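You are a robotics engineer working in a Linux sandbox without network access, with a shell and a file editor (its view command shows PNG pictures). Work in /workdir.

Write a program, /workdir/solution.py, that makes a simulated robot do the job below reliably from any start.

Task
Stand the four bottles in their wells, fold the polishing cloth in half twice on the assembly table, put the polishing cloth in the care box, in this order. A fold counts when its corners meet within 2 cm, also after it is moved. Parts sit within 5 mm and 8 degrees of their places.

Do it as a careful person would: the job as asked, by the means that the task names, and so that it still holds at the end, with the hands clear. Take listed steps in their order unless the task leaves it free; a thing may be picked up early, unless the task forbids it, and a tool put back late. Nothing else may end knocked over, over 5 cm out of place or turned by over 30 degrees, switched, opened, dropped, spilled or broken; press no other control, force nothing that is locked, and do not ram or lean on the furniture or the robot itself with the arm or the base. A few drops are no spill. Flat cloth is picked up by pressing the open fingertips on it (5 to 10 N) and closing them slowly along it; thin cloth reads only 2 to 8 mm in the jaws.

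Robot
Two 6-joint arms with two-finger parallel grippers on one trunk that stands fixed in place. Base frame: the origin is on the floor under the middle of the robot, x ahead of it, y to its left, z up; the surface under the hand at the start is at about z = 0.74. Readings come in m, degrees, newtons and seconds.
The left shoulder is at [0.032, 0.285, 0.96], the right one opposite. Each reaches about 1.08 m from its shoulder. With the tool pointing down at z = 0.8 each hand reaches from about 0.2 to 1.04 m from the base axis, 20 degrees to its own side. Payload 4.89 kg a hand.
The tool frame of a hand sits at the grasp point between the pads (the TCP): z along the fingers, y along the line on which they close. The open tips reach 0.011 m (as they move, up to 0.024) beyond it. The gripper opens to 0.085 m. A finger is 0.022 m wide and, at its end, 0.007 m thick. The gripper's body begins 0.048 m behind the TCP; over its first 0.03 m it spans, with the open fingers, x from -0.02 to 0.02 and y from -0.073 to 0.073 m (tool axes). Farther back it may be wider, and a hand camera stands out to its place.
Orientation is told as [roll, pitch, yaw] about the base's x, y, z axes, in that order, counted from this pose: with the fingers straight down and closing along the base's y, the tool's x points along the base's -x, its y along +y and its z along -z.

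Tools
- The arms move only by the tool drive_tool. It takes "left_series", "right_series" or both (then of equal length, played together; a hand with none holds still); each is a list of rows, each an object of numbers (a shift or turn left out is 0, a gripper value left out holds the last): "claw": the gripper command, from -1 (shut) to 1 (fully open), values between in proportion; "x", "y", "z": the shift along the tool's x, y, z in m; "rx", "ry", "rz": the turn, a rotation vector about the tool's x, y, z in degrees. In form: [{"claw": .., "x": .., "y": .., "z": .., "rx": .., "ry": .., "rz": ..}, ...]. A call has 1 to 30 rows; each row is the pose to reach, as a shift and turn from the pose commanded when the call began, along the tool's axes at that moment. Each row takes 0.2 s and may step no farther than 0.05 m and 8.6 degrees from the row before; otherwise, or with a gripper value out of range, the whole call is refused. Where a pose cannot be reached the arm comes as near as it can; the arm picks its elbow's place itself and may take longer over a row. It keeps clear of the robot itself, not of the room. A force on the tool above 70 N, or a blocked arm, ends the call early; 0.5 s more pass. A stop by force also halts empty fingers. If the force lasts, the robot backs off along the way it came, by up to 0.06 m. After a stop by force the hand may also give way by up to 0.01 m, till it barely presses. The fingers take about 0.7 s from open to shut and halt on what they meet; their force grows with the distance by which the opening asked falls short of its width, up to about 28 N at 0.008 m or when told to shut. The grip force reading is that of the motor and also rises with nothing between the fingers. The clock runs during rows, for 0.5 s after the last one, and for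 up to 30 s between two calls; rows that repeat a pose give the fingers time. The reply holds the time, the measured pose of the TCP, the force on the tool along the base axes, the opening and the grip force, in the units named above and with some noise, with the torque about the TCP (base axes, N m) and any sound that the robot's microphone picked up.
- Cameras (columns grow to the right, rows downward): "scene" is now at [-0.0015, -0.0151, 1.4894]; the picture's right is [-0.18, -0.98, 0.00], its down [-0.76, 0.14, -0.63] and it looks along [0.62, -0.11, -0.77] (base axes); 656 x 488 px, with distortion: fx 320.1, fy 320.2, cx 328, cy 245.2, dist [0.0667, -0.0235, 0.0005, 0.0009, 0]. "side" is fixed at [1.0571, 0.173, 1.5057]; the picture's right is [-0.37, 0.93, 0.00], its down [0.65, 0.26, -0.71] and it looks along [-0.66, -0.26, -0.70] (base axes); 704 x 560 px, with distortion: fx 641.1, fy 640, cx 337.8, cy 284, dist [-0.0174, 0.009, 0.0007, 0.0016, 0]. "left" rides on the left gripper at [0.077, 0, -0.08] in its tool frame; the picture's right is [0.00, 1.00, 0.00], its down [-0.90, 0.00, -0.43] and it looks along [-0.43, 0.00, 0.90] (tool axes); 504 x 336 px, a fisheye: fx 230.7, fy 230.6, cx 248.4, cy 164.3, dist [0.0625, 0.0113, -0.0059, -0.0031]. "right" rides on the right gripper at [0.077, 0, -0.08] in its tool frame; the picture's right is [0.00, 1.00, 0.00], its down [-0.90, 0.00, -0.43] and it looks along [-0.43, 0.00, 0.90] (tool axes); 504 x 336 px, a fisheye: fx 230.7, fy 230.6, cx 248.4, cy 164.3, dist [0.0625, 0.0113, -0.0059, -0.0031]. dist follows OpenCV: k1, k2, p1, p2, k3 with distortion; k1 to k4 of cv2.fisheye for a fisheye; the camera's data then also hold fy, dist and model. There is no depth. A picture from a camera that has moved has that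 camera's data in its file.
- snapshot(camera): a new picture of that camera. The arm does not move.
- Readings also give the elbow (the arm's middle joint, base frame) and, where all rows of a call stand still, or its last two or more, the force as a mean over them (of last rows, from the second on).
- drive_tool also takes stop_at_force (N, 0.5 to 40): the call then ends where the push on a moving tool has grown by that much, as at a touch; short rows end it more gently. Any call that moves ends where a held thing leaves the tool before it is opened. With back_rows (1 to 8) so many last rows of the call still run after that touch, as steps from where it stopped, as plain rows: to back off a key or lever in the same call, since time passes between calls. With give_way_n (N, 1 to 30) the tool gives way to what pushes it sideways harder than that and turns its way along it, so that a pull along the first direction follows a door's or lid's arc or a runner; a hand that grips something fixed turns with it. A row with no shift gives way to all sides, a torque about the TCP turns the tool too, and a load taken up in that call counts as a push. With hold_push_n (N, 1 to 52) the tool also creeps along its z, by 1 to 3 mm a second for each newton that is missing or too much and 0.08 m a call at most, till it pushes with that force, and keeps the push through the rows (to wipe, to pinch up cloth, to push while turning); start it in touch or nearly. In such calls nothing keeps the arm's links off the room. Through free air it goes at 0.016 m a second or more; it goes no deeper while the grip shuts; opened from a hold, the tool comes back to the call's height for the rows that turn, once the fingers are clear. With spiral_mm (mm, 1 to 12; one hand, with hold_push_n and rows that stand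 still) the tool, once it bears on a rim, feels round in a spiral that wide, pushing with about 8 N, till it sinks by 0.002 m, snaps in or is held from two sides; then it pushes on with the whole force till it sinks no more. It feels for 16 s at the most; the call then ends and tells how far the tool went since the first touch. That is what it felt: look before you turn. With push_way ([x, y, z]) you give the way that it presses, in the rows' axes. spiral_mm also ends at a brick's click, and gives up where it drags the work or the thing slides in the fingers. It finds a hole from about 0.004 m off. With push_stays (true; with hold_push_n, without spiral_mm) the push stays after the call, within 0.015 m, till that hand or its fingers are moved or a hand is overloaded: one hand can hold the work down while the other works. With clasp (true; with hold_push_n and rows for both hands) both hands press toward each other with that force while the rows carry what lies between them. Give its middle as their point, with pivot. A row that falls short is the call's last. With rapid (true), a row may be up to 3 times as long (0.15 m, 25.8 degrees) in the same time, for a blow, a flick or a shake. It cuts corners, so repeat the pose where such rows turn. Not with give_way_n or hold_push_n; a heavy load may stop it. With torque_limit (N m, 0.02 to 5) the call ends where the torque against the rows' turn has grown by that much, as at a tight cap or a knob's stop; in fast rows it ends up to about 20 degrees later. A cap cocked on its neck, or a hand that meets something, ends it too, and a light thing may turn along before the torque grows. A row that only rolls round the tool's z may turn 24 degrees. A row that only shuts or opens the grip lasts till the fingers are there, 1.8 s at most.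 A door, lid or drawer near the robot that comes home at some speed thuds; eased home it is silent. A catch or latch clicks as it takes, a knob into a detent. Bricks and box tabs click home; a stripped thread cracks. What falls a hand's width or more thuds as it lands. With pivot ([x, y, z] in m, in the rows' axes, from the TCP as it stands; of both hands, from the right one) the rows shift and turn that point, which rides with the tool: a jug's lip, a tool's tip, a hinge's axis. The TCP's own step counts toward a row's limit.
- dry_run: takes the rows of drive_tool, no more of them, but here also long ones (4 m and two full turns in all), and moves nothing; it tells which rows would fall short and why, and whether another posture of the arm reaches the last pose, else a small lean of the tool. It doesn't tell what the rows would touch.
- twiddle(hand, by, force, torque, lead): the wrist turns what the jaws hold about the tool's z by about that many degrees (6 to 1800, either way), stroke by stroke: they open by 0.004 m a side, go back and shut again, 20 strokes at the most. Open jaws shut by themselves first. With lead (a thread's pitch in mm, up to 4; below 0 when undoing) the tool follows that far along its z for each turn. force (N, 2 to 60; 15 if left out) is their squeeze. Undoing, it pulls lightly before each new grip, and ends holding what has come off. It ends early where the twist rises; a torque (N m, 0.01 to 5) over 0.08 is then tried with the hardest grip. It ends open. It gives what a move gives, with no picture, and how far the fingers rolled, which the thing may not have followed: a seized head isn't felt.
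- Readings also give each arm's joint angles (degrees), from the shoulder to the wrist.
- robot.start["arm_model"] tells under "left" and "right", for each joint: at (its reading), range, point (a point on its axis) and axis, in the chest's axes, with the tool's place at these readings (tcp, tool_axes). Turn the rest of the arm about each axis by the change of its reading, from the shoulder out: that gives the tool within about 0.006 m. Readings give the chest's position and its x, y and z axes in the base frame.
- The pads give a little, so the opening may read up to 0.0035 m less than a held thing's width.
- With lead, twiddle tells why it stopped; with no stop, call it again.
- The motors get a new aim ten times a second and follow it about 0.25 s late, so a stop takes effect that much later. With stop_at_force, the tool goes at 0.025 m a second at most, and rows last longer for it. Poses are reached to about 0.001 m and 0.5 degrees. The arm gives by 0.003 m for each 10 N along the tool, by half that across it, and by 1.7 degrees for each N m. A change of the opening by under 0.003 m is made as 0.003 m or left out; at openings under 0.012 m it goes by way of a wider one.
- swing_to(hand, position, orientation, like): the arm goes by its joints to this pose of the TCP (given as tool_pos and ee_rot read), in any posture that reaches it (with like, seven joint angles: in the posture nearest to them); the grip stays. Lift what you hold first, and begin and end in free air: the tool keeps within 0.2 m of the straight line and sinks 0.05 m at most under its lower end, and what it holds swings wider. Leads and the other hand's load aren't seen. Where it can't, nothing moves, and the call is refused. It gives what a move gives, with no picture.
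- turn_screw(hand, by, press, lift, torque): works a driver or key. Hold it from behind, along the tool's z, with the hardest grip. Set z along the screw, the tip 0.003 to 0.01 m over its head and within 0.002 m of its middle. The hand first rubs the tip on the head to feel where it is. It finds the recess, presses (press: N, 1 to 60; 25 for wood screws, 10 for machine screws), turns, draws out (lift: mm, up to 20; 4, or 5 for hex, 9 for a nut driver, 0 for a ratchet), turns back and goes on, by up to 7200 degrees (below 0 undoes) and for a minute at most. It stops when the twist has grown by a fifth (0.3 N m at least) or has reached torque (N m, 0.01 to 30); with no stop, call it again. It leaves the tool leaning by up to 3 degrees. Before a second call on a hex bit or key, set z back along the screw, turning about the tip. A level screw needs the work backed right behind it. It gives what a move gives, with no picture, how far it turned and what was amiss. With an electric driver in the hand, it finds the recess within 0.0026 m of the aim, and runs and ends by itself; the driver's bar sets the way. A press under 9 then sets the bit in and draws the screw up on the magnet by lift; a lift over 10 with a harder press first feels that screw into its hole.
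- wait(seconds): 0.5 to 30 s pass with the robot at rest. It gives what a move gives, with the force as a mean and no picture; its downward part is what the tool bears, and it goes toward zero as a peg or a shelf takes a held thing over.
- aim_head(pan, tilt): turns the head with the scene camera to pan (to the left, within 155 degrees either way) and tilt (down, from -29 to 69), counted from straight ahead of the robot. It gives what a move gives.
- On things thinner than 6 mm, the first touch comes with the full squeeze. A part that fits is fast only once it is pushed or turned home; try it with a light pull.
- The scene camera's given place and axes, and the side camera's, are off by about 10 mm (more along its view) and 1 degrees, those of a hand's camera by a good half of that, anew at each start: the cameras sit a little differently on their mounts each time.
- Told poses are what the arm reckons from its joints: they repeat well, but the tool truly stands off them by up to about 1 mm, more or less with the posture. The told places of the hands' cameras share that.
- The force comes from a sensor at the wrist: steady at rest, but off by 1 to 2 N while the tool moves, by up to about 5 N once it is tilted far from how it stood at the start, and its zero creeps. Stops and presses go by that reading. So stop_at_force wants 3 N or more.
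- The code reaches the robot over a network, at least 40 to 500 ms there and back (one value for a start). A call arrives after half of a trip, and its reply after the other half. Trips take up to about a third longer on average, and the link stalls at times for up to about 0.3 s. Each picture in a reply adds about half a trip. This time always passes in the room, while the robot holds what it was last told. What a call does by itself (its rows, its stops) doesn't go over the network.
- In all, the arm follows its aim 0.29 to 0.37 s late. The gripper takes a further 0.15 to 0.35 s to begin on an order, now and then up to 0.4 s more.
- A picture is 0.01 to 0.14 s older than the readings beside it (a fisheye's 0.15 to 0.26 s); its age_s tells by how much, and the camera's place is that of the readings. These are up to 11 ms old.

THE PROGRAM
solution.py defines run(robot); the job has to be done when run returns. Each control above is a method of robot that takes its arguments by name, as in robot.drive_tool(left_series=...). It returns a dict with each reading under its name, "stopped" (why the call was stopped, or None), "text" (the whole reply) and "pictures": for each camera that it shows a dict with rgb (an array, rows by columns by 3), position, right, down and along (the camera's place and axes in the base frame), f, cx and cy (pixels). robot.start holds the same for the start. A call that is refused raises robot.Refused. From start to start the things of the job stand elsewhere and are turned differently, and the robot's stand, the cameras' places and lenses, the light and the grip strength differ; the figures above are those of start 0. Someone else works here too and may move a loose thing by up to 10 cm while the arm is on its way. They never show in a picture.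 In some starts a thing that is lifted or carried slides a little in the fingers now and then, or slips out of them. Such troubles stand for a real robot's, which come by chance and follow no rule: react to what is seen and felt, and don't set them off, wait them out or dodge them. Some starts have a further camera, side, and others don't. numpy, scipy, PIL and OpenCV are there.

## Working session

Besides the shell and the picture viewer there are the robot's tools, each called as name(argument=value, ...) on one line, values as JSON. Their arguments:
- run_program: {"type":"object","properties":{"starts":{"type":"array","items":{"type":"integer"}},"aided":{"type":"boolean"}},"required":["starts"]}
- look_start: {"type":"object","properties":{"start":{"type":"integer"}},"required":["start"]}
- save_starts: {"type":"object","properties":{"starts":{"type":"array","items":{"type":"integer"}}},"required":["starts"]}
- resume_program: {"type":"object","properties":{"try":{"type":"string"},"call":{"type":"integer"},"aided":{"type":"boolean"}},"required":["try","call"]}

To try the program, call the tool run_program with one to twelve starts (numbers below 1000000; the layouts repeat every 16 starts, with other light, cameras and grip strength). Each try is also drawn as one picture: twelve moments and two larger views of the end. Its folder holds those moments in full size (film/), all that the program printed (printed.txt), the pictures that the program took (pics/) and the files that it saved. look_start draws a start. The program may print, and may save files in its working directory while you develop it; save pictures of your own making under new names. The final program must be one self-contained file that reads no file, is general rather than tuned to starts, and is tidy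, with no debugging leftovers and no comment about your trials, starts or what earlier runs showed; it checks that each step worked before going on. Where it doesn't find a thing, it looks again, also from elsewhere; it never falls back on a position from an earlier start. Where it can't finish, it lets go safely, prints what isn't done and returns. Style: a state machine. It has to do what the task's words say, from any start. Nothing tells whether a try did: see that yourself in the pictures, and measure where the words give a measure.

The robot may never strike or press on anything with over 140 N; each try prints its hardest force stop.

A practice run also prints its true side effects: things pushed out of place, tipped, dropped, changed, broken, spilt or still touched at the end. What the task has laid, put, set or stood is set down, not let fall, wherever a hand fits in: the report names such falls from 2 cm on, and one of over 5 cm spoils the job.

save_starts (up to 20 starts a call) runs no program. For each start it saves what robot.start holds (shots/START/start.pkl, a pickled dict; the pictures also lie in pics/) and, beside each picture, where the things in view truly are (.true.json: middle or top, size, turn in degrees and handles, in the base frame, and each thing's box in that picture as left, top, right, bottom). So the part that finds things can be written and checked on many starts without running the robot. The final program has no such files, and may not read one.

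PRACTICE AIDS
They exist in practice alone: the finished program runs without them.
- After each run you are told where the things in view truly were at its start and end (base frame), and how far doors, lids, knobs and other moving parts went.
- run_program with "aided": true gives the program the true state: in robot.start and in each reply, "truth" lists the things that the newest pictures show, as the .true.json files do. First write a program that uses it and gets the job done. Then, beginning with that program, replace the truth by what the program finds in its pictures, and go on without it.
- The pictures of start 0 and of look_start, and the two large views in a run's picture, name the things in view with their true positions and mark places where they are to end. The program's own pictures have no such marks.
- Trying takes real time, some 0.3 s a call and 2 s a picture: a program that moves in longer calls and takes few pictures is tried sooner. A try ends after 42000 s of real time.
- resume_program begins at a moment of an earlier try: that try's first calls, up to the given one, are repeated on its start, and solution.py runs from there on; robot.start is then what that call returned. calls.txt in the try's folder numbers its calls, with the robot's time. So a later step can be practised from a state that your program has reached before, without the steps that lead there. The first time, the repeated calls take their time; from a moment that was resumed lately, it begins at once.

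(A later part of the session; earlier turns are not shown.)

run_program(starts=[169,170,171,172,173,174,175,176,177,178,179,180], aided=true)

```text
start 169: the program ran to its end; ended at 309 s after 159 calls; force stops 0; side effects: none; picture: runs/080_start169/film.png
truly, at the start (base frame, m): sealer bottle middle [0.487, -0.223, 0.806], turned -108.0 degrees; cleaner bottle middle [0.642, -0.2, 0.814], turned -90.0 degrees; polish bottle middle [0.57, -0.208, 0.799], turned -80.0 degrees; filler bottle middle [0.383, -0.109, 0.754], turned 0.0 degrees; polishing cloth middle [0.514, 0.013, 0.765], its own corners [[0.541, 0.105, 0.744], [0.536, 0.0, 0.742], [0.398, 0.048, 0.744], [0.625, 0.004, 0.751]], 21% lying open; assembly table top [0.71, -0.19, 0.74], turned -90.0 degrees; care box top [0.484, -0.385, 0.756], turned -90.0 degrees; care box middle [0.52, -0.385, 0.774], turned -90.0 degrees; care kit board middle [0.52, -0.33, 0.746], turned -90.0 degrees
truly, at the end (base frame, m): sealer bottle middle [0.636, -0.302, 0.81], turned -98.0 degrees; cleaner bottle middle [0.635, -0.363, 0.818], turned -81.0 degrees; polish bottle middle [0.636, -0.421, 0.803], turned -89.0 degrees; filler bottle middle [0.636, -0.472, 0.797], turned -112.0 degrees; polishing cloth middle [0.471, -0.355, 0.769], its own corners [[0.404, -0.276, 0.781], [0.404, -0.275, 0.759], [0.408, -0.276, 0.765], [0.409, -0.275, 0.772]], 26% lying open; assembly table top [0.71, -0.19, 0.74], turned -90.0 degrees; care box top [0.484, -0.385, 0.756], turned -90.0 degrees; care box middle [0.52, -0.385, 0.774], turned -90.0 degrees; care kit board middle [0.52, -0.33, 0.746], turned -90.0 degrees
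  == fold1 c2-c1 [ 2.  3. 11.] c3-c0 [-8. 12. 10.] max 14 
  == fold2 c0-c1 [12.  0. 21.] c3-c1 [ 4.  3. 12.] c2-c1 [2. 3. 6.] max 12 
Done.

start 170: the program ran to its end; ended at 460 s after 188 calls; force stops 0; side effects: none; picture: runs/080_start170/film.png
truly, at the start (base frame, m): sealer bottle middle [0.49, -0.268, 0.806], turned -116.0 degrees; cleaner bottle middle [0.829, -0.2, 0.765], turned -88.0 degrees; polish bottle middle [0.561, -0.127, 0.757], turned -1.0 degrees; filler bottle middle [0.434, -0.159, 0.754], turned 180.0 degrees; polishing cloth middle [0.625, -0.009, 0.765], its own corners [[0.7, 0.051, 0.744], [0.635, -0.032, 0.742], [0.55, 0.086, 0.744], [0.711, -0.079, 0.751]], 21% lying open; assembly table top [0.76, -0.24, 0.74], turned -90.0 degrees; care box top [0.534, -0.435, 0.756], turned -90.0 degrees; care box middle [0.57, -0.435, 0.774], turned -90.0 degrees; care kit board middle [0.57, -0.38, 0.746], turned -90.0 degrees
truly, at the end (base frame, m): sealer bottle middle [0.686, -0.352, 0.81], turned -86.0 degrees; cleaner bottle middle [0.687, -0.412, 0.818], turned -143.0 degrees; polish bottle middle [0.687, -0.47, 0.803], turned -56.0 degrees; filler bottle middle [0.687, -0.519, 0.797], turned 98.0 degrees; polishing cloth middle [0.532, -0.407, 0.769], its own corners [[0.464, -0.326, 0.781], [0.469, -0.325, 0.759], [0.475, -0.325, 0.765], [0.475, -0.325, 0.771]], 26% lying open; assembly table top [0.76, -0.24, 0.74], turned -90.0 degrees; care box top [0.534, -0.435, 0.756], turned -90.0 degrees; care kit board middle [0.57, -0.38, 0.746], turned -90.0 degrees; care box middle [0.57, -0.435, 0.774], turned -90.0 degrees
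  == fold1 c2-c1 [3. 4. 6.] c3-c0 [-6. 14. 14.] max 15 
  == fold2 c0-c1 [14. -1. 22.] c3-c1 [ 4.  2. 12.] c2-c1 [3. 4. 5.] max 14 
Done.

start 171: the program ran to its end; ended at 407 s after 175 calls; force stops 0; side effects: none; picture: runs/080_start171/film.png
truly, at the start (base frame, m): sealer bottle middle [0.676, -0.107, 0.806], turned 94.0 degrees; cleaner bottle middle [0.567, 0.052, 0.765], turned 178.0 degrees; polish bottle middle [0.401, 0.009, 0.757], turned 0.0 degrees; filler bottle middle [0.563, -0.137, 0.793], turned 61.0 degrees; polishing cloth middle [0.539, 0.174, 0.765], its own corners [[0.616, 0.23, 0.744], [0.548, 0.15, 0.742], [0.468, 0.272, 0.744], [0.622, 0.099, 0.751]], 21% lying open; assembly table top [0.71, -0.09, 0.74], turned -90.0 degrees; care box top [0.484, -0.285, 0.756], turned -90.0 degrees; care box middle [0.52, -0.285, 0.774], turned -90.0 degrees; care kit board middle [0.52, -0.23, 0.746], turned -90.0 degrees; purple t-shirt middle [0.687, -0.658, 0.784], its own corners (two of the hem, then the upper outer ends) [[0.695, -0.752, 0.743], [0.669, -0.648, 0.742], [0.816, -0.739, 0.752], [0.628, -0.727, 0.741]], the middle of its top edge [0.719, -0.548, 0.745], 12% lying open
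truly, at the end (base frame, m): sealer bottle middle [0.635, -0.202, 0.81], turned 105.0 degrees; cleaner bottle middle [0.636, -0.262, 0.818], turned 106.0 degrees; polish bottle middle [0.636, -0.32, 0.803], turned -146.0 degrees; filler bottle middle [0.635, -0.37, 0.797], turned 72.0 degrees; polishing cloth middle [0.479, -0.259, 0.769], its own corners [[0.413, -0.178, 0.777], [0.414, -0.178, 0.759], [0.412, -0.176, 0.765], [0.419, -0.175, 0.771]], 27% lying open; assembly table top [0.71, -0.09, 0.74], turned -90.0 degrees; care box top [0.484, -0.285, 0.756], turned -90.0 degrees; care box middle [0.52, -0.285, 0.774], turned -90.0 degrees; care kit board middle [0.52, -0.23, 0.746], turned -90.0 degrees; purple t-shirt middle [0.687, -0.658, 0.784], its own corners (two of the hem, then the upper outer ends) [[0.695, -0.752, 0.743], [0.669, -0.648, 0.742], [0.816, -0.739, 0.752], [0.628, -0.727, 0.741]], the middle of its top edge [0.719, -0.548, 0.745], 12% lying open
  == fold1 c2-c1 [-8. -3.  5.] c3-c0 [-7. 14. 14.] max 16 
  == fold2 c0-c1 [  2. -10.  20.] c3-c1 [-2. -3. 11.] c2-c1 [-8. -2.  5.] max 13 
Done.

start 172: the program ran to its end; ended at 424 s after 190 calls; force stops 0; side effects: none; picture: runs/080_start172/film.png
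truly, at the start (base frame, m): sealer bottle middle [0.409, -0.124, 0.761], turned -167.0 degrees; cleaner bottle middle [0.4, -0.264, 0.814], turned 177.0 degrees; polish bottle middle [0.585, -0.231, 0.799], turned 86.0 degrees; filler bottle middle [0.378, -0.157, 0.754], turned 15.0 degrees; polishing cloth middle [0.534, -0.053, 0.764], its own corners [[0.563, 0.038, 0.745], [0.555, -0.068, 0.742], [0.414, -0.011, 0.743], [0.644, -0.068, 0.751]], 22% lying open; assembly table top [0.71, -0.24, 0.74], turned -90.0 degrees; care box top [0.484, -0.435, 0.756], turned -90.0 degrees; care box middle [0.52, -0.435, 0.774], turned -90.0 degrees; care kit board middle [0.52, -0.38, 0.746], turned -90.0 degrees; purple t-shirt middle [0.687, -0.808, 0.784], its own corners (two of the hem, then the upper outer ends) [[0.695, -0.902, 0.743], [0.669, -0.798, 0.742], [0.816, -0.889, 0.752], [0.628, -0.877, 0.741]], the middle of its top edge [0.719, -0.698, 0.745], 12% lying open
truly, at the end (base frame, m): sealer bottle middle [0.637, -0.352, 0.81], turned 89.0 degrees; cleaner bottle middle [0.637, -0.412, 0.818], turned -163.0 degrees; polish bottle middle [0.637, -0.471, 0.803], turned 86.0 degrees; filler bottle middle [0.637, -0.52, 0.797], turned -124.0 degrees; polishing cloth middle [0.482, -0.406, 0.769], its own corners [[0.405, -0.326, 0.785], [0.417, -0.33, 0.759], [0.418, -0.325, 0.763], [0.417, -0.325, 0.773]], 26% lying open; assembly table top [0.71, -0.24, 0.74], turned -90.0 degrees; care box top [0.484, -0.435, 0.756], turned -90.0 degrees; care box middle [0.52, -0.435, 0.774], turned -90.0 degrees; care kit board middle [0.52, -0.38, 0.746], turned -90.0 degrees
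  == fold1 c2-c1 [ 7.  5. 12.] c3-c0 [-7. 13.  9.] max 15 
  == fold2 c0-c1 [ 9.  2. 22.] c3-c1 [ 3.  7. 14.] c2-c1 [5. 4. 8.] max 9 
Done.

start 173: the program ran to its end; ended at 415 s after 188 calls; force stops 0; side effects: none; picture: runs/080_start173/film.png
truly, at the start (base frame, m): sealer bottle middle [0.4, -0.296, 0.806], turned 2.0 degrees; cleaner bottle middle [0.661, -0.161, 0.765], turned -3.0 degrees; polish bottle middle [0.492, -0.302, 0.799], turned 136.0 degrees; filler bottle middle [0.313, -0.322, 0.793], turned -9.0 degrees; polishing cloth middle [0.465, -0.036, 0.765], its own corners [[0.541, 0.023, 0.744], [0.475, -0.059, 0.742], [0.391, 0.06, 0.744], [0.55, -0.108, 0.751]], 20% lying open; assembly table top [0.66, -0.29, 0.74], turned -90.0 degrees; care box top [0.434, -0.485, 0.756], turned -90.0 degrees; care box middle [0.47, -0.485, 0.774], turned -90.0 degrees; care kit board middle [0.47, -0.43, 0.746], turned -90.0 degrees
truly, at the end (base frame, m): sealer bottle middle [0.587, -0.403, 0.81], turned 44.0 degrees; cleaner bottle middle [0.587, -0.462, 0.818], turned -101.0 degrees; polish bottle middle [0.587, -0.52, 0.803], turned 108.0 degrees; filler bottle middle [0.586, -0.57, 0.797], turned 21.0 degrees; polishing cloth middle [0.426, -0.457, 0.769], its own corners [[0.355, -0.376, 0.779], [0.364, -0.375, 0.759], [0.369, -0.375, 0.765], [0.366, -0.375, 0.771]], 27% lying open; assembly table top [0.66, -0.29, 0.74], turned -90.0 degrees; care box top [0.434, -0.485, 0.756], turned -90.0 degrees; care box middle [0.47, -0.485, 0.774], turned -90.0 degrees; care kit board middle [0.47, -0.43, 0.746], turned -90.0 degrees
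insert_bottle: stopped in row 7 (right hand): the held thing left the tool; the commanded pose is now the measured one
  == fold1 c2-c1 [4. 2. 7.] c3-c0 [-2. 15. 14.] max 15 
  == fold2 c0-c1 [ 3. -4. 20.] c3-c1 [-1. -4. 11.] c2-c1 [4. 2. 5.] max 8 
Done.

start 174: the program ran to its end; ended at 669 s after 301 calls; force stops 0; side effects: none; picture: runs/080_start174/film.png
truly, at the start (base frame, m): sealer bottle middle [0.426, -0.113, 0.806], turned 90.0 degrees; cleaner bottle middle [0.623, -0.083, 0.814], turned 169.0 degrees; polish bottle middle [0.554, 0.018, 0.757], turned -179.0 degrees; filler bottle middle [0.487, -0.004, 0.754], turned -179.0 degrees; polishing cloth middle [0.577, 0.168, 0.765], its own corners [[0.631, 0.247, 0.744], [0.593, 0.149, 0.742], [0.478, 0.238, 0.744], [0.679, 0.125, 0.751]], 21% lying open; assembly table top [0.71, -0.09, 0.74], turned -90.0 degrees; care box top [0.484, -0.285, 0.756], turned -90.0 degrees; care box middle [0.52, -0.285, 0.774], turned -90.0 degrees; care kit board middle [0.52, -0.23, 0.746], turned -90.0 degrees
truly, at the end (base frame, m): sealer bottle middle [0.637, -0.202, 0.81], turned 90.0 degrees; cleaner bottle middle [0.637, -0.261, 0.818], turned 180.0 degrees; polish bottle middle [0.638, -0.319, 0.803], turned 46.0 degrees; filler bottle middle [0.637, -0.369, 0.797], turned 38.0 degrees; polishing cloth middle [0.478, -0.268, 0.769], its own corners [[0.425, -0.185, 0.764], [0.416, -0.188, 0.759], [0.403, -0.176, 0.771], [0.42, -0.176, 0.768]], 30% lying open; assembly table top [0.71, -0.09, 0.74], turned -90.0 degrees; care box top [0.485, -0.285, 0.756], turned -90.0 degrees; care box middle [0.521, -0.285, 0.774], turned -90.0 degrees; care kit board middle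 [0.52, -0.23, 0.746], turned -90.0 degrees; purple t-shirt middle [0.687, -0.658, 0.784], its own corners (two of the hem, then the upper outer ends) [[0.695, -0.752, 0.743], [0.669, -0.648, 0.742], [0.816, -0.739, 0.752], [0.628, -0.727, 0.741]], the middle of its top edge [0.719, -0.548, 0.745], 12% lying open
insert_bottle: the filler bottle does not go into its well
  == fold0 max 0 
first_fold: the right hand fell short
  == fold0 max 0 
first_fold: the right hand fell short
  == fold0 max 0 
first_fold: the right hand fell short
  == fold0 max 0 
  == fold1 c0-c1 [10. -3. 16.] c3-c2 [ 0. 11. 13.] max 11 
  == fold2 c2-c1 [-2. -8. 17.] c3-c1 [ 4.  3. 11.] c0-c1 [ 9. -2.  6.] max 13 
Done.

start 175: the program ran to its end; ended at 351 s after 173 calls; force stops 0; side effects: none; picture: runs/080_start175/film.png
truly, at the start (base frame, m): sealer bottle middle [0.593, -0.069, 0.761], turned -179.0 degrees; cleaner bottle middle [0.702, -0.196, 0.814], turned 83.0 degrees; polish bottle middle [0.519, -0.084, 0.757], turned 180.0 degrees; filler bottle middle [0.464, -0.177, 0.793], turned -70.0 degrees; polishing cloth middle [0.622, 0.039, 0.765], its own corners [[0.706, 0.086, 0.744], [0.629, 0.014, 0.742], [0.563, 0.144, 0.744], [0.696, -0.045, 0.751]], 21% lying open; assembly table top [0.76, -0.19, 0.74], turned -90.0 degrees; care box top [0.534, -0.385, 0.756], turned -90.0 degrees; care box middle [0.57, -0.385, 0.774], turned -90.0 degrees; care kit board middle [0.57, -0.33, 0.746], turned -90.0 degrees; purple t-shirt middle [0.737, -0.758, 0.784], its own corners (two of the hem, then the upper outer ends) [[0.745, -0.852, 0.743], [0.719, -0.748, 0.742], [0.866, -0.839, 0.752], [0.678, -0.827, 0.741]], the middle of its top edge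 [0.769, -0.648, 0.745], 12% lying open
truly, at the end (base frame, m): sealer bottle middle [0.686, -0.302, 0.81], turned 99.0 degrees; cleaner bottle middle [0.687, -0.362, 0.818], turned 92.0 degrees; polish bottle middle [0.687, -0.42, 0.803], turned 153.0 degrees; filler bottle middle [0.687, -0.47, 0.797], turned -60.0 degrees; polishing cloth middle [0.531, -0.357, 0.769], its own corners [[0.465, -0.276, 0.781], [0.469, -0.275, 0.759], [0.472, -0.275, 0.767], [0.475, -0.275, 0.773]], 26% lying open; assembly table top [0.76, -0.19, 0.74], turned -90.0 degrees; care box top [0.534, -0.385, 0.756], turned -90.0 degrees; care box middle [0.57, -0.385, 0.774], turned -90.0 degrees; care kit board middle [0.57, -0.33, 0.746], turned -90.0 degrees
  == fold1 c2-c1 [0. 2. 6.] c3-c0 [-7. 12.  9.] max 14 
  == fold2 c0-c1 [12. -3. 22.] c3-c1 [ 5. -1. 12.] c2-c1 [0. 2. 6.] max 13 
Done.

start 176: the program ran to its end; ended at 275 s after 145 calls; force stops 0; side effects: none; picture: runs/080_start176/film.png
truly, at the start (base frame, m): sealer bottle middle [0.554, -0.173, 0.806], turned 78.0 degrees; cleaner bottle middle [0.687, -0.127, 0.814], turned -17.0 degrees; polish bottle middle [0.613, -0.171, 0.799], turned -77.0 degrees; filler bottle middle [0.471, -0.179, 0.793], turned 16.0 degrees; polishing cloth middle [0.538, 0.115, 0.765], its own corners [[0.608, 0.18, 0.744], [0.549, 0.093, 0.742], [0.456, 0.205, 0.744], [0.628, 0.05, 0.751]], 20% lying open; assembly table top [0.76, -0.14, 0.74], turned -90.0 degrees; care box top [0.534, -0.335, 0.756], turned -90.0 degrees; care box middle [0.57, -0.335, 0.774], turned -90.0 degrees; care kit board middle [0.57, -0.28, 0.746], turned -90.0 degrees; purple t-shirt middle [0.737, -0.708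, 0.784], its own corners (two of the hem, then the upper outer ends) [[0.745, -0.802, 0.743], [0.719, -0.698, 0.742], [0.866, -0.789, 0.752], [0.678, -0.777, 0.741]], the middle of its top edge [0.769, -0.598, 0.745], 12% lying open
truly, at the end (base frame, m): sealer bottle middle [0.687, -0.253, 0.81], turned 117.0 degrees; cleaner bottle middle [0.686, -0.312, 0.818], turned -7.0 degrees; polish bottle middle [0.686, -0.371, 0.803], turned -86.0 degrees; filler bottle middle [0.686, -0.421, 0.797], turned 26.0 degrees; polishing cloth middle [0.53, -0.309, 0.769], its own corners [[0.462, -0.229, 0.78], [0.463, -0.228, 0.759], [0.467, -0.225, 0.764], [0.47, -0.225, 0.77]], 27% lying open; assembly table top [0.76, -0.14, 0.74], turned -90.0 degrees; care box top [0.534, -0.335, 0.756], turned -90.0 degrees; care box middle [0.57, -0.335, 0.774], turned -90.0 degrees; care kit board middle [0.57, -0.28, 0.746], turned -90.0 degrees
  == fold1 c2-c1 [0. 2. 5.] c3-c0 [-8. 14.  8.] max 16 
  == fold2 c0-c1 [10. -6. 20.] c3-c1 [ 5.  0. 12.] c2-c1 [0. 2. 5.] max 13 
Done.

start 177: the program ran to its end; ended at 1068 s after 442 calls; force stops 0; side effects: none; picture: runs/080_start177/film.png
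truly, at the start (base frame, m): sealer bottle middle [0.524, -0.165, 0.761], turned 179.0 degrees; cleaner bottle middle [0.713, -0.323, 0.814], turned 178.0 degrees; polish bottle middle [0.617, -0.257, 0.799], turned -32.0 degrees; filler bottle middle [0.737, -0.208, 0.754], turned 178.0 degrees; polishing cloth middle [0.565, -0.058, 0.765], its own corners [[0.62, 0.021, 0.744], [0.581, -0.077, 0.742], [0.466, 0.012, 0.744], [0.667, -0.101, 0.751]], 21% lying open; assembly table top [0.81, -0.29, 0.74], turned -90.0 degrees; care box top [0.584, -0.485, 0.756], turned -90.0 degrees; care box middle [0.62, -0.485, 0.774], turned -90.0 degrees; care kit board middle [0.62, -0.43, 0.746], turned -90.0 degrees
truly, at the end (base frame, m): sealer bottle middle [0.742, -0.398, 0.81], turned -155.0 degrees; cleaner bottle middle [0.739, -0.457, 0.818], turned -173.0 degrees; polish bottle middle [0.738, -0.515, 0.803], turned 27.0 degrees; filler bottle middle [0.739, -0.565, 0.797], turned 73.0 degrees; polishing cloth middle [0.616, 0.05, 0.753], its own corners [[0.558, 0.125, 0.765], [0.541, 0.129, 0.743], [0.544, 0.131, 0.749], [0.549, 0.135, 0.754]], 28% lying open; assembly table top [0.81, -0.29, 0.74], turned -90.0 degrees; care box top [0.588, -0.479, 0.756], turned -91.0 degrees; care kit board middle [0.62, -0.43, 0.746], turned -90.0 degrees; care box middle [0.624, -0.479, 0.774], turned -91.0 degrees
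insert_bottle: the cleaner bottle does not go into its well
  == fold1 c2-c1 [4. 2. 9.] c3-c0 [-13.  11.   9.] max 17 
  == fold2 c0-c1 [17. -4. 22.] c3-c1 [ 8.  6. 11.] c2-c1 [3. 2. 6.] max 17 
insert_bottle: the sealer well is not seen
insert_bottle: the sealer well is not seen
make_room: no bottle that is left is seen within reach
insert_bottle: the sealer well is not seen
insert_bottle: the cleaner well is not seen
insert_bottle: the sealer well is not seen
insert_bottle: the cleaner well is not seen
insert_bottle: the cleaner well is not seen
make_room: no bottle that is left is seen within reach
Not done: the polish bottle is not in its well; the filler bottle is not in its well; the cloth is not in the care box

start 178: the program ran to its end; ended at 281 s after 149 calls; force stops 0; side effects: none; picture: runs/080_start178/film.png
truly, at the start (base frame, m): sealer bottle middle [0.532, -0.128, 0.806], turned 107.0 degrees; cleaner bottle middle [0.801, -0.075, 0.814], turned 165.0 degrees; polish bottle middle [0.609, -0.058, 0.799], turned -115.0 degrees; filler bottle middle [0.521, -0.061, 0.793], turned 83.0 degrees; polishing cloth middle [0.725, 0.173, 0.765], its own corners [[0.806, 0.222, 0.744], [0.731, 0.148, 0.742], [0.662, 0.277, 0.744], [0.8, 0.091, 0.751]], 21% lying open; assembly table top [0.86, -0.09, 0.74], turned -90.0 degrees; care box top [0.634, -0.285, 0.756], turned -90.0 degrees; care box middle [0.67, -0.285, 0.774], turned -90.0 degrees; care kit board middle [0.67, -0.23, 0.746], turned -90.0 degrees; purple t-shirt middle [0.837, -0.658, 0.784], its own corners (two of the hem, then the upper outer ends) [[0.845, -0.752, 0.743], [0.819, -0.648, 0.742], [0.966, -0.739, 0.752], [0.778, -0.727, 0.741]], the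 middle of its top edge [0.869, -0.548, 0.745], 12% lying open
truly, at the end (base frame, m): sealer bottle middle [0.786, -0.201, 0.81], turned 117.0 degrees; cleaner bottle middle [0.786, -0.261, 0.818], turned 176.0 degrees; polish bottle middle [0.786, -0.32, 0.803], turned -125.0 degrees; filler bottle middle [0.786, -0.369, 0.797], turned 82.0 degrees; polishing cloth middle [0.633, -0.257, 0.769], its own corners [[0.566, -0.175, 0.779], [0.571, -0.175, 0.759], [0.573, -0.175, 0.765], [0.576, -0.175, 0.771]], 25% lying open; assembly table top [0.86, -0.09, 0.74], turned -90.0 degrees; care box top [0.634, -0.284, 0.756], turned -90.0 degrees; care box middle [0.67, -0.284, 0.774], turned -90.0 degrees; care kit board middle [0.67, -0.23, 0.746], turned -90.0 degrees
  == fold1 c2-c1 [-2.  4.  5.] c3-c0 [-9. 12.  7.] max 15 
  == fold2 c0-c1 [ 6. -1. 21.] c3-c1 [ 0.  3. 12.] c2-c1 [-2.  4.  6.] max 9 
Done.

start 179: the program ran to its end; ended at 430 s after 184 calls; force stops 0; side effects: none; picture: runs/080_start179/film.png
truly, at the start (base frame, m): sealer bottle middle [0.524, -0.226, 0.806], turned -12.0 degrees; cleaner bottle middle [0.93, -0.192, 0.765], turned -91.0 degrees; polish bottle middle [0.69, -0.176, 0.799], turned 175.0 degrees; filler bottle middle [0.545, -0.106, 0.754], turned -176.0 degrees; polishing cloth middle [0.75, 0.028, 0.765], its own corners [[0.809, 0.103, 0.744], [0.765, 0.008, 0.742], [0.655, 0.104, 0.744], [0.849, -0.022, 0.751]], 21% lying open; assembly table top [0.86, -0.19, 0.74], turned -90.0 degrees; care box top [0.634, -0.385, 0.756], turned -90.0 degrees; care kit board middle [0.67, -0.33, 0.746], turned -90.0 degrees; care box middle [0.67, -0.385, 0.774], turned -90.0 degrees
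truly, at the end (base frame, m): sealer bottle middle [0.787, -0.302, 0.81], turned -2.0 degrees; cleaner bottle middle [0.787, -0.363, 0.818], turned -163.0 degrees; polish bottle middle [0.787, -0.421, 0.803], turned 135.0 degrees; filler bottle middle [0.787, -0.47, 0.797], turned -151.0 degrees; polishing cloth middle [0.63, -0.354, 0.769], its own corners [[0.56, -0.276, 0.778], [0.56, -0.275, 0.759], [0.563, -0.275, 0.766], [0.57, -0.275, 0.772]], 25% lying open; assembly table top [0.86, -0.19, 0.74], turned -90.0 degrees; care box top [0.634, -0.385, 0.756], turned -90.0 degrees; care kit board middle [0.67, -0.33, 0.746], turned -90.0 degrees; care box middle [0.67, -0.385, 0.774], turned -90.0 degrees
  == fold1 c2-c1 [-1.  3.  6.] c3-c0 [-8. 12.  9.] max 14 
  == fold2 c0-c1 [12. -8. 21.] c3-c1 [ 7. -2. 11.] c2-c1 [-1.  4.  6.] max 18 
Done.

start 180: the program ran to its end; ended at 545 s after 241 calls; force stops 0; side effects: none; picture: runs/080_start180/film.png
truly, at the start (base frame, m): sealer bottle middle [0.609, 0.035, 0.761], turned 179.0 degrees; cleaner bottle middle [0.823, -0.061, 0.765], turned -88.0 degrees; polish bottle middle [0.451, 0.014, 0.757], turned -3.0 degrees; filler bottle middle [0.504, -0.008, 0.754], turned 0.0 degrees; polishing cloth middle [0.617, 0.173, 0.765], its own corners [[0.682, 0.243, 0.744], [0.631, 0.151, 0.742], [0.529, 0.255, 0.744], [0.712, 0.115, 0.751]], 21% lying open; assembly table top [0.76, -0.09, 0.74], turned -90.0 degrees; care box top [0.534, -0.285, 0.756], turned -90.0 degrees; care box middle [0.57, -0.285, 0.774], turned -90.0 degrees; care kit board middle [0.57, -0.23, 0.746], turned -90.0 degrees
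truly, at the end (base frame, m): sealer bottle middle [0.686, -0.202, 0.81], turned 74.0 degrees; cleaner bottle middle [0.686, -0.262, 0.818], turned -139.0 degrees; polish bottle middle [0.688, -0.321, 0.803], turned -7.0 degrees; filler bottle middle [0.686, -0.37, 0.797], turned 3.0 degrees; polishing cloth middle [0.532, -0.26, 0.769], its own corners [[0.469, -0.176, 0.777], [0.467, -0.18, 0.759], [0.47, -0.176, 0.765], [0.475, -0.175, 0.77]], 27% lying open; assembly table top [0.76, -0.09, 0.74], turned -90.0 degrees; care box top [0.534, -0.285, 0.756], turned -90.0 degrees; care box middle [0.57, -0.285, 0.774], turned -90.0 degrees; care kit board middle [0.57, -0.23, 0.746], turned -90.0 degrees
insert_bottle: stopped in row 7 (right hand): the held thing left the tool; the commanded pose is now the measured one
  == fold1 c2-c1 [0. 5. 6.] c3-c0 [-8. 14. 13.] max 16 
  == fold2 c0-c1 [13. -1. 20.] c3-c1 [ 6.  3. 12.] c2-c1 [0. 4. 5.] max 14 
Done.
```

```bash
cd /workdir; cut -c1-260 runs/080_start177/log.txt | head -150
```

```text
[    0 real, t   0.0, call 0, pic 0] calibrate 
[   35 real, t   2.9, call 3, pic 2] survey 
   box [ 0.745  -0.4813  0.    ] 1.2 | cleaner [ 0.7171 -0.3198  0.8147] t0 m0.84 | sealer [ 0.5276 -0.1615  0.7582] t90 m0.81 | polish [ 0.6178 -0.2559  0.7981] t0 m0.56 | filler [ 0.74   -0.2012  0.7587] t90 m0.78
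[  147 real, t  16.1, call 10, pic 5] choose_bottle 
    cleaner slant 0 merit 0.041 w 0.072 [ 0.7171 -0.3198  0.8387] [ 0.  0. 60.]
[  164 real, t  16.1, call 10, pic 5] take_bottle cleaner
      play {'stop_at_force': 5} r(713 -322 99)F(-0.7 0.5 0.0)w72.4 
    hold pic 7 found-planned [-1.3  0.   0. ] 0.0 deg m0.06  w 0.0484 d0.0 ('err', array([0.6, 0.4, 0.7]), 0, 0.0)
[  304 real, t  58.1, call 17, pic 7] insert_bottle cleaner
    hold pic 8 found-planned [-0.9  0.   0.1] 0.0 deg m0.06  w 0.0484 d0.0 ('err', array([0.4, 0.4, 0.9]), 0, 0.2)
[  361 real, t  65.0, call 20, pic 9] insert_bottle cleaner
    hold pic 10 found-planned [-0.9  0.   0.2] 0.0 deg m0.06  w 0.0484 d0.0 ('err', array([-0.4,  0.2,  1. ]), 0, 0.2)
      play {'stop_at_force': 5} r(736 -459 131)F(0.0 0.0 -2.2)w48.4 stopped in row 10 (right hand): the force on the tool changed by as mu
      play {'stop_at_force': 5} r(739 -459 131)F(-0.8 0.1 -1.5)w48.4 stopped in row 3 (right hand): the force on the tool changed by as muc
      play {'stop_at_force': 5} r(740 -458 131)F(-0.5 0.6 0.6)w48.4 stopped in row 3 (right hand): the force on the tool changed by as muc
      play {'stop_at_force': 5} r(740 -456 131)F(-0.6 -0.2 -1.8)w48.4 stopped in row 3 (right hand): the force on the tool changed by as muc
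      play {'stop_at_force': 5} r(741 -454 131)F(-0.8 0.6 -1.5)w48.4 stopped in row 3 (right hand): the force on the tool changed by as muc
      play {'stop_at_force': 5} r(742 -452 131)F(-0.4 -0.3 -2.2)w48.4 stopped in row 3 (right hand): the force on the tool changed by as muc
insert_bottle: the cleaner bottle does not go into its well
[  503 real, t 104.2, call 43, pic 11] recover 
[  503 real, t 104.2, call 43, pic 11] free_hands 
[  507 real, t 105.4, call 44, pic 11] put_bottle_back cleaner
      play {'stop_at_force': 4} r(713 -322 99)F(-0.5 -0.1 -1.9)w48.4 stopped in row 13 (right hand): the force on the tool changed by as mu
[  543 real, t 115.7, call 49, pic 11] survey 
   box [ 0.7452 -0.4813  0.    ] 1.2 | cleaner [ 0.7162 -0.3199  0.8145] t0 m0.83 | sealer [ 0.527  -0.1607  0.7572] t90 m0.81 | polish [ 0.617  -0.2553  0.7983] t0 m0.54 | filler [ 0.7405 -0.2009  0.7577] t90 m0.74
[  598 real, t 123.0, call 55, pic 14] choose_bottle cleaner
    cleaner slant 0 merit 0.041 w 0.072 [ 0.7162 -0.3199  0.8385] [ 0.  0. 60.]
[  614 real, t 123.0, call 55, pic 14] take_bottle cleaner
      play {'stop_at_force': 5} r(711 -323 99)F(-0.4 -0.2 0.0)w72.4 
    hold pic 16 found-planned [-1.6  0.   0. ] 0.0 deg m0.11  w 0.0484 d0.0 ('err', array([ 0.2, -0.5,  1.3]), 0, 0.4)
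[  714 real, t 164.9, call 62, pic 16] insert_bottle cleaner
    hold pic 17 found-planned [-1.1  0.   0. ] 0.0 deg m0.12  w 0.0484 d0.0 ('err', array([ 0.3, -0. ,  1. ]), 0, 0.4)
[  761 real, t 171.6, call 65, pic 18] insert_bottle cleaner
    hold pic 19 found-planned [-1.2  0.   0. ] 0.0 deg m0.12  w 0.0484 d0.0 ('err', array([-0.3,  0.1,  1.1]), 0, 0.4)
      play {'stop_at_force': 5} r(736 -459 131)F(0.0 -0.1 -2.0)w48.4 stopped in row 10 (right hand): the force on the tool changed by as mu
      play {'stop_at_force': 5} r(737 -461 103)F(-0.9 -0.2 -1.9)w48.4 stopped in row 8 (right hand): the force on the tool changed by as muc
[  855 real, t 196.1, call 76, pic 20] check_well 
     m0.92
[  858 real, t 196.1, call 77, pic 21] choose_bottle cleaner
    polish slant 0 merit 0.041 w 0.056 [ 0.617  -0.2553  0.8093] [ 0.  0. 60.]
[  863 real, t 196.1, call 77, pic 21] take_bottle polish
      play {'stop_at_force': 5} r(618 -255 69)F(-0.1 0.5 0.1)w56.8 
    hold pic 23 found-planned [-0.1  0.   0. ] 0.0 deg m0.00  w 0.0332 d0.0 ('err', array([ 0.8,  1.6, -1. ]), 0, 0.1)
[  937 real, t 214.2, call 84, pic 23] insert_bottle polish
    hold pic 24 found-planned [-0.1  0.   0.1] 0.0 deg m0.00  w 0.0332 d0.0 ('err', array([-1.1,  1. , -0.9]), 0, 0.2)
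      play {'stop_at_force': 5} r(734 -518 73)F(-0.8 0.1 1.6)w33.2 stopped in row 15 (right hand): the force on the tool changed by as mu
[ 1040 real, t 235.7, call 92, pic 25] check_well 
     m0.78
[ 1043 real, t 235.7, call 93, pic 26] choose_bottle polish
    sealer slant 50 merit 0.040 w 0.063 [ 0.5268 -0.1521  0.7675] [-0. 40. 91.]
[ 1048 real, t 235.7, call 93, pic 26] take_bottle sealer
      play {'stop_at_force': 5} r(521 -156 30)F(-0.4 0.3 1.7)w63.2 
    hold pic 28 found-planned [-1.1  0.   5.6] 0.0 deg m0.06  w 0.0400 d0.0 ('err', array([ 0.3,  1.4, -0.4]), 90, 89.7)
[ 1150 real, t 253.6, call 100, pic 28] set_bottle_down sealer
    hold pic 29 found-planned [-0.9  0.   3.7] 0.0 deg m0.00  w 0.0400 d0.0 ('err', array([0.6, 0.3, 1.1]), 1, 0.2)
      play {'stop_at_force': 3} r(521 -160 65)F(0.1 0.2 -1.1)w40.0 stopped in row 12 (right hand): the force on the tool changed by as mu
[ 1243 real, t 272.7, call 106, pic 29] choose_bottle sealer
    sealer slant 0 merit 0.041 w 0.063 [ 0.525 -0.15   0.811] [-0.  0. 75.]
[ 1246 real, t 272.7, call 106, pic 29] take_bottle sealer
      play {'stop_at_force': 5} r(523 -151 71)F(-1.2 -0.2 -0.4)w64.0 
    hold pic 31 found-planned [-1.3  0.   0.1] 0.0 deg m0.00  w 0.0400 d0.0 ('err', array([0.3, 0.1, 0.6]), 0, 0.3)
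[ 1311 real, t 288.2, call 113, pic 31] insert_bottle sealer
    hold pic 32 found-planned [-2.   0.   1.8] 0.0 deg m0.07  w 0.0400 d0.0 ('err', array([ 0.2, -0.1,  0.4]), 0, 0.2)
      play {'stop_at_force': 5} r(736 -400 113)F(-0.5 -0.2 -2.1)w40.0 stopped in row 11 (right hand): the force on the tool changed by as mu
      play {'stop_at_force': 5} r(737 -399 87)F(-0.5 -0.2 0.6)w40.4 stopped in row 6 (right hand): the force on the tool changed by as muc
[ 1440 real, t 311.9, call 124, pic 33] check_well 
     m0.91
[ 1442 real, t 311.9, call 125, pic 34] choose_bottle sealer
    filler slant 50 merit 0.041 w 0.050 [ 0.7407 -0.1918  0.7685] [ 0. 40. 89.]
[ 1445 real, t 311.9, call 125, pic 34] take_bottle filler
      play {'stop_at_force': 5} r(736 -199 28)F(-0.3 0.3 1.2)w50.4 
    hold pic 36 found-planned [-5.2 -0.   4.4] 1.7 deg m0.81  w 0.0284 d0.0 ('err', array([-0.4,  0.5,  2.9]), 90, 90.0)
[ 1500 real, t 325.7, call 132, pic 36] set_bottle_down filler
    hold pic 37 found-planned [-3.2 -0.   2.8] 0.0 deg m0.88  w 0.0284 d0.0 ('err', array([-3.2, -1.7, -0.2]), 0, 0.3)
      play {'stop_at_force': 3} r(715 -155 50)F(-1.0 1.1 -0.4)w28.4 stopped in row 12 (right hand): the force on the tool changed by as mu
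[ 1577 real, t 343.1, call 138, pic 37] choose_bottle filler
    filler slant 0 merit 0.041 w 0.050 [ 0.725 -0.15   0.798] [ 0. -0. 75.]
[ 1578 real, t 343.1, call 138, pic 37] take_bottle filler
      play {'stop_at_force': 5} r(727 -148 58)F(-0.8 -0.3 0.6)w50.4 
    hold pic 39 found-planned [-0.1  0.  -1.3] 2.9 deg m0.71  w 0.0288 d0.0 ('err', array([0.7, 0.2, 0.2]), 0, 0.2)
[ 1621 real, t 355.6, call 145, pic 39] insert_bottle filler
    hold pic 40 found-planned [ 0.2  0.  -1.2] 2.5 deg m0.71  w 0.0288 d0.0 ('err', array([0.5, 0.7, 0.3]), 0, 0.1)
      play {'stop_at_force': 5} r(737 -566 101)F(-0.6 -0.7 0.5)w28.8 stopped in row 11 (right hand): the force on the tool changed by as mu
      play {'stop_at_force': 5} r(737 -566 74)F(0.3 -0.7 0.5)w28.8 stopped in row 6 (right hand): the force on the tool changed by as muc
[ 1723 real, t 380.3, call 156, pic 41] check_well 
     m0.66
[ 1725 real, t 380.3, call 157, pic 42] choose_bottle filler
[ 1725 real, t 380.3, call 157, pic 42] find_cloth 
[ 1740 real, t 384.5, call 160, pic 44] inspect_cloth 
    seen None area 0.0162 CLOTH (620 21 4) (581 -77 2) (466 12 4) (668 -100 10) open 0.21 top 0.820
[ 1754 real, t 388.8, call 163, pic 46] spread_cloth 
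    pinch call 170 pic 48 l(475 -3 24)F(-0.2 0.8 6.2)w3.6 r(646 -93 24)F(-2.1 -1.3 7.0)w4.0 CLOTH (620 21 3) (581 -77 2) (465 15 6) (668 -98 11) open 0.19 top 0.822
    carry call 171 pic 48 l(421 81 350)F(0.5 -0.3 -0.2)w3.6 r(419 -112 351)F(-0.2 -0.4 -0.6)w4.0 CLOTH (347 -135 72) (387 113 82) (420 100 332) (418 -132 337) open 0.16 top 1.114
      play {'stop_at_force': 3} l(420 117 350)F(0.0 0.7 0.4)w3.6 r(419 -148 351)F(-0.4 0.0 -0.2)w4.0 stopped in row 10 (right hand): the force on the tool changed by as mu
    carry call 173 pic 48 l(776 118 33)F(-0.2 0.6 -0.4)w3.6 r(774 -148 31)F(0.2 -0.6 -0.2)w4.0 CLOTH (503 -165 3) (511 156 3) (776 137 14) (774 -157 27) open 0.82 top 0.791
    release call 175 pic 48  CLOTH (503 -165 3) (508 155 3) (820 152 3) (809 -161 4) open 0.98 top 0.748
[ 1980 real, t 412.9, call 175, pic 48] inspect_cloth 
    seen ('(503 -163) (807 -151) (822 155) (510 156)', array([305., 307., 312., 319.])) area 0.0945 CLOTH (503 -165 3) (508 155 3) (820 152 3) (809 -161 4) open 0.98 top 0.748
[ 1994 real, t 415.0, call 178, pic 50] smooth_cloth 
[ 2077 real, t 425.4, call 183, pic 50] inspect_cloth 
    seen ('(519 -167) (832 -167) (836 141) (525 144)', array([313., 308., 312., 311.])) area 0.0958 CLOTH (518 -171 3) (523 143 3) (843 138 3) (834 -178 5) open 1.00 top 0.747
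[ 2091 real, t 427.9, call 186, pic 52] first_fold 
    pinch call 192 pic 54 l(828 94 26)F(-1.0 -0.7 6.9)w5.2 r(820 -128 26)F(-1.1 -0.5 11.0)w5.2 CLOTH (536 -172 3) (546 147 3) (846 130 8) (830 -173 9) open 0.93 top 0.762
    carry call 193 pic 54 l(686 100 141)F(0.1 1.0 1.5)w4.4 r(675 -123 140)F(-0.1 -0.2 -0.8)w4.0 CLOTH (537 -173 3) (546 146 3) (702 140 132) (683 -169 128) open 0.55 top 0.877
    carry call 196 pic 56 l(570 107 34)F(-0.6 -4.1 4.2)w4.0 r(546 -122 34)F(1.1 6.2 -0.1)w4.0 CLOTH (537 -173 3) (546 146 3) (584 145 35) (560 -168 31) open 0.49 top 0.775
  == fold1 c2-c1 [4. 2. 9.] c3-c0 [-13.  11.   9.] max 17 CLOTH (536 -173 3) (546 146 3) (550 148 12) (523 -162 12) open 0.52 top 0.760
    lower [array([548., 147.]), array([ 538., -174.])]
[ 2346 real, t 449.2, call 198, pic 56] inspect_cloth 
    seen ('(523 -160) (685 -158) (697 150) (551 151)', array([162., 308., 146., 312.])) area 0.0482 CLOTH (536 -173 3) (546 146 3) (550 148 12) (523 -162 12) open 0.52 top 0.760
[ 2360 real, t 451.6, call 201, pic 58] second_fold 
    pinch call 207 pic 59 l(586 -152 28)F(1.3 2.2 11.2)w7.6 CLOTH (547 -164 13) (541 128 3) (545 131 12) (532 -162 40) open 0.49 top 0.781
    carry call 208 pic 59 l(596 -20 141)F(0.0 -0.6 -0.4)w6.4 CLOTH (555 -39 135) (541 128 3) (545 131 12) (556 22 141) open 0.33 top 0.889
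    carry call 210 pic 60 l(602 102 44)F(0.2 0.8 -0.6)w6.4 CLOTH (564 83 51) (541 129 3) (544 131 10) (550 131 33) open 0.28 top 0.801
  == fold2 c0-c1 [17. -4. 22.] c3-c1 [ 8.  6. 11.] c2-c1 [3. 2. 6.] max 17 CLOTH (558 125 25) (541 129 3) (544 131 9) (549 135 14) open 0.28 top 0.796
    lower [array([546., 137.])]
[ 2566 real, t 476.0, call 212, pic 60] inspect_cloth 
    seen ('(527 -18) (689 -16) (695 134) (544 133)', array([162., 151., 151., 152.])) area 0.0240 CLOTH (558 125 25) (541 129 3) (544 131 9) (549 135 14) open 0.28 top 0.796
[ 2580 real, t 480.3, call 215, pic 62] check_box 
   box [ 0.7333 -0.48    0.    ] 1.9 | cleaner [ 0.7414 -0.4566  0.8099] t0 m0.74 | sealer [ 0.7383 -0.3961  0.8118] t0 m0.80 | polish [ 0.7421 -0.5138  0.796 ] t0 m0.62 | filler [ 0.7456 -0.5661  0.7846] t0 m0.65
[ 2632 real, t 495.9, call 224, pic 66] choose_bottle filler
    sealer slant 0 merit 0.041 w 0.063 [ 0.7383 -0.3961  0.8283] [  0.   0. -75.]
[ 2635 real, t 495.9, call 224, pic 66] take_bottle sealer
      play {'stop_at_force': 5} r(739 -399 88)F(0.1 0.2 0.2)w63.2 
    hold pic 68 found-planned [-0.2  0.   0. ] 0.0 deg m0.03  w 0.0400 d0.0 ('err', array([-0. , -0. ,  1.5]), 0, 0.2)
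[ 2705 real, t 524.5, call 231, pic 68] insert_bottle sealer
    hold pic 69 found-planned [ 0.8  0.  14.9] 8.0 deg m0.61 ADOPTED w 0.0400 d0.0 ('err', array([  1. ,  -7. , -13.5]), 0, 8.0)
[ 2742 real, t 529.4, call 234, pic 70] insert_bottle sealer
    hold pic 71 found-planned [ 0.8  0.  14.8] 8.0 deg m0.29  w 0.0400 d0.0 ('err', array([  0.6,  -8.9, -12.8]), 8, 0.2)
insert_bottle: the sealer well is not seen
[ 2767 real, t 534.0, call 237, pic 72] recover 
[ 2767 real, t 534.0, call 237, pic 72] free_hands 
[ 2772 real, t 538.2, call 238, pic 72] put_bottle_back sealer
      play {'stop_at_force': 4} r(738 -399 89)F(-0.5 -0.3 0.3)w40.0 stopped in row 13 (right hand): the force on the tool changed by as mu
[ 2804 real, t 548.0, call 243, pic 72] survey 
   box [ 0.7403 -0.4728  0.    ] 5.0 | cleaner [ 0.7401 -0.4563  0.8141] t0 m0.72 | sealer [ 0.7411 -0.3945  0.808 ] t0 m0.81 | polish [ 0.7417 -0.5128  0.7974] t0 m0.65 | filler [ 0.7453 -0.5657  0.7854] t0 m0.66
[ 2834 real, t 555.7, call 249, pic 75] choose_bottle sealer
    sealer slant 0 merit 0.039 w 0.063 [ 0.7411 -0.3945  0.8245] [  0.   0. -90.]
[ 2835 real, t 555.7, call 249, pic 75] take_bottle sealer
      play {'stop_at_force': 5} r(742 -405 85)F(-0.4 -0.8 -0.1)w63.2 
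    hold pic 77 found-planned [3.2 0.  3.3] 0.0 deg m0.62  w 0.0400 d0.0 ('err', array([ 0.6, -5.9, -2.2]), 0, 0.3)
[ 2895 real, t 580.5, call 256, pic 77] insert_bottle sealer
    hold pic 78 found-planned [ 3.7  0.  -0. ] 0.0 deg m0.05  w 0.0400 d0.0 ('err', array([ 0.1, -6.8, -2.6]), 0, 0.3)
[ 2931 real, t 586.9, call 259, pic 79] insert_bottle sealer
    hold pic 80 found-planned [2.7 0.  1.8] 1.1 deg m0.63  w 0.0400 d0.0 ('err', array([ 0.2, -6. , -2.9]), 0, 0.3)
insert_bottle: the sealer well is not seen
[ 2961 real, t 593.6, call 262, pic 81] recover 
[ 2961 real, t 593.6, call 262, pic 81] free_hands 
[ 2968 real, t 599.4, call 263, pic 81] put_bottle_back sealer
      play {'stop_at_force': 4} r(742 -405 111)F(-0.1 0.0 -1.4)w40.0 stopped in row 9 (right hand): the force on the tool changed by as muc
[ 2995 real, t 608.1, call 268, pic 81] survey 
```

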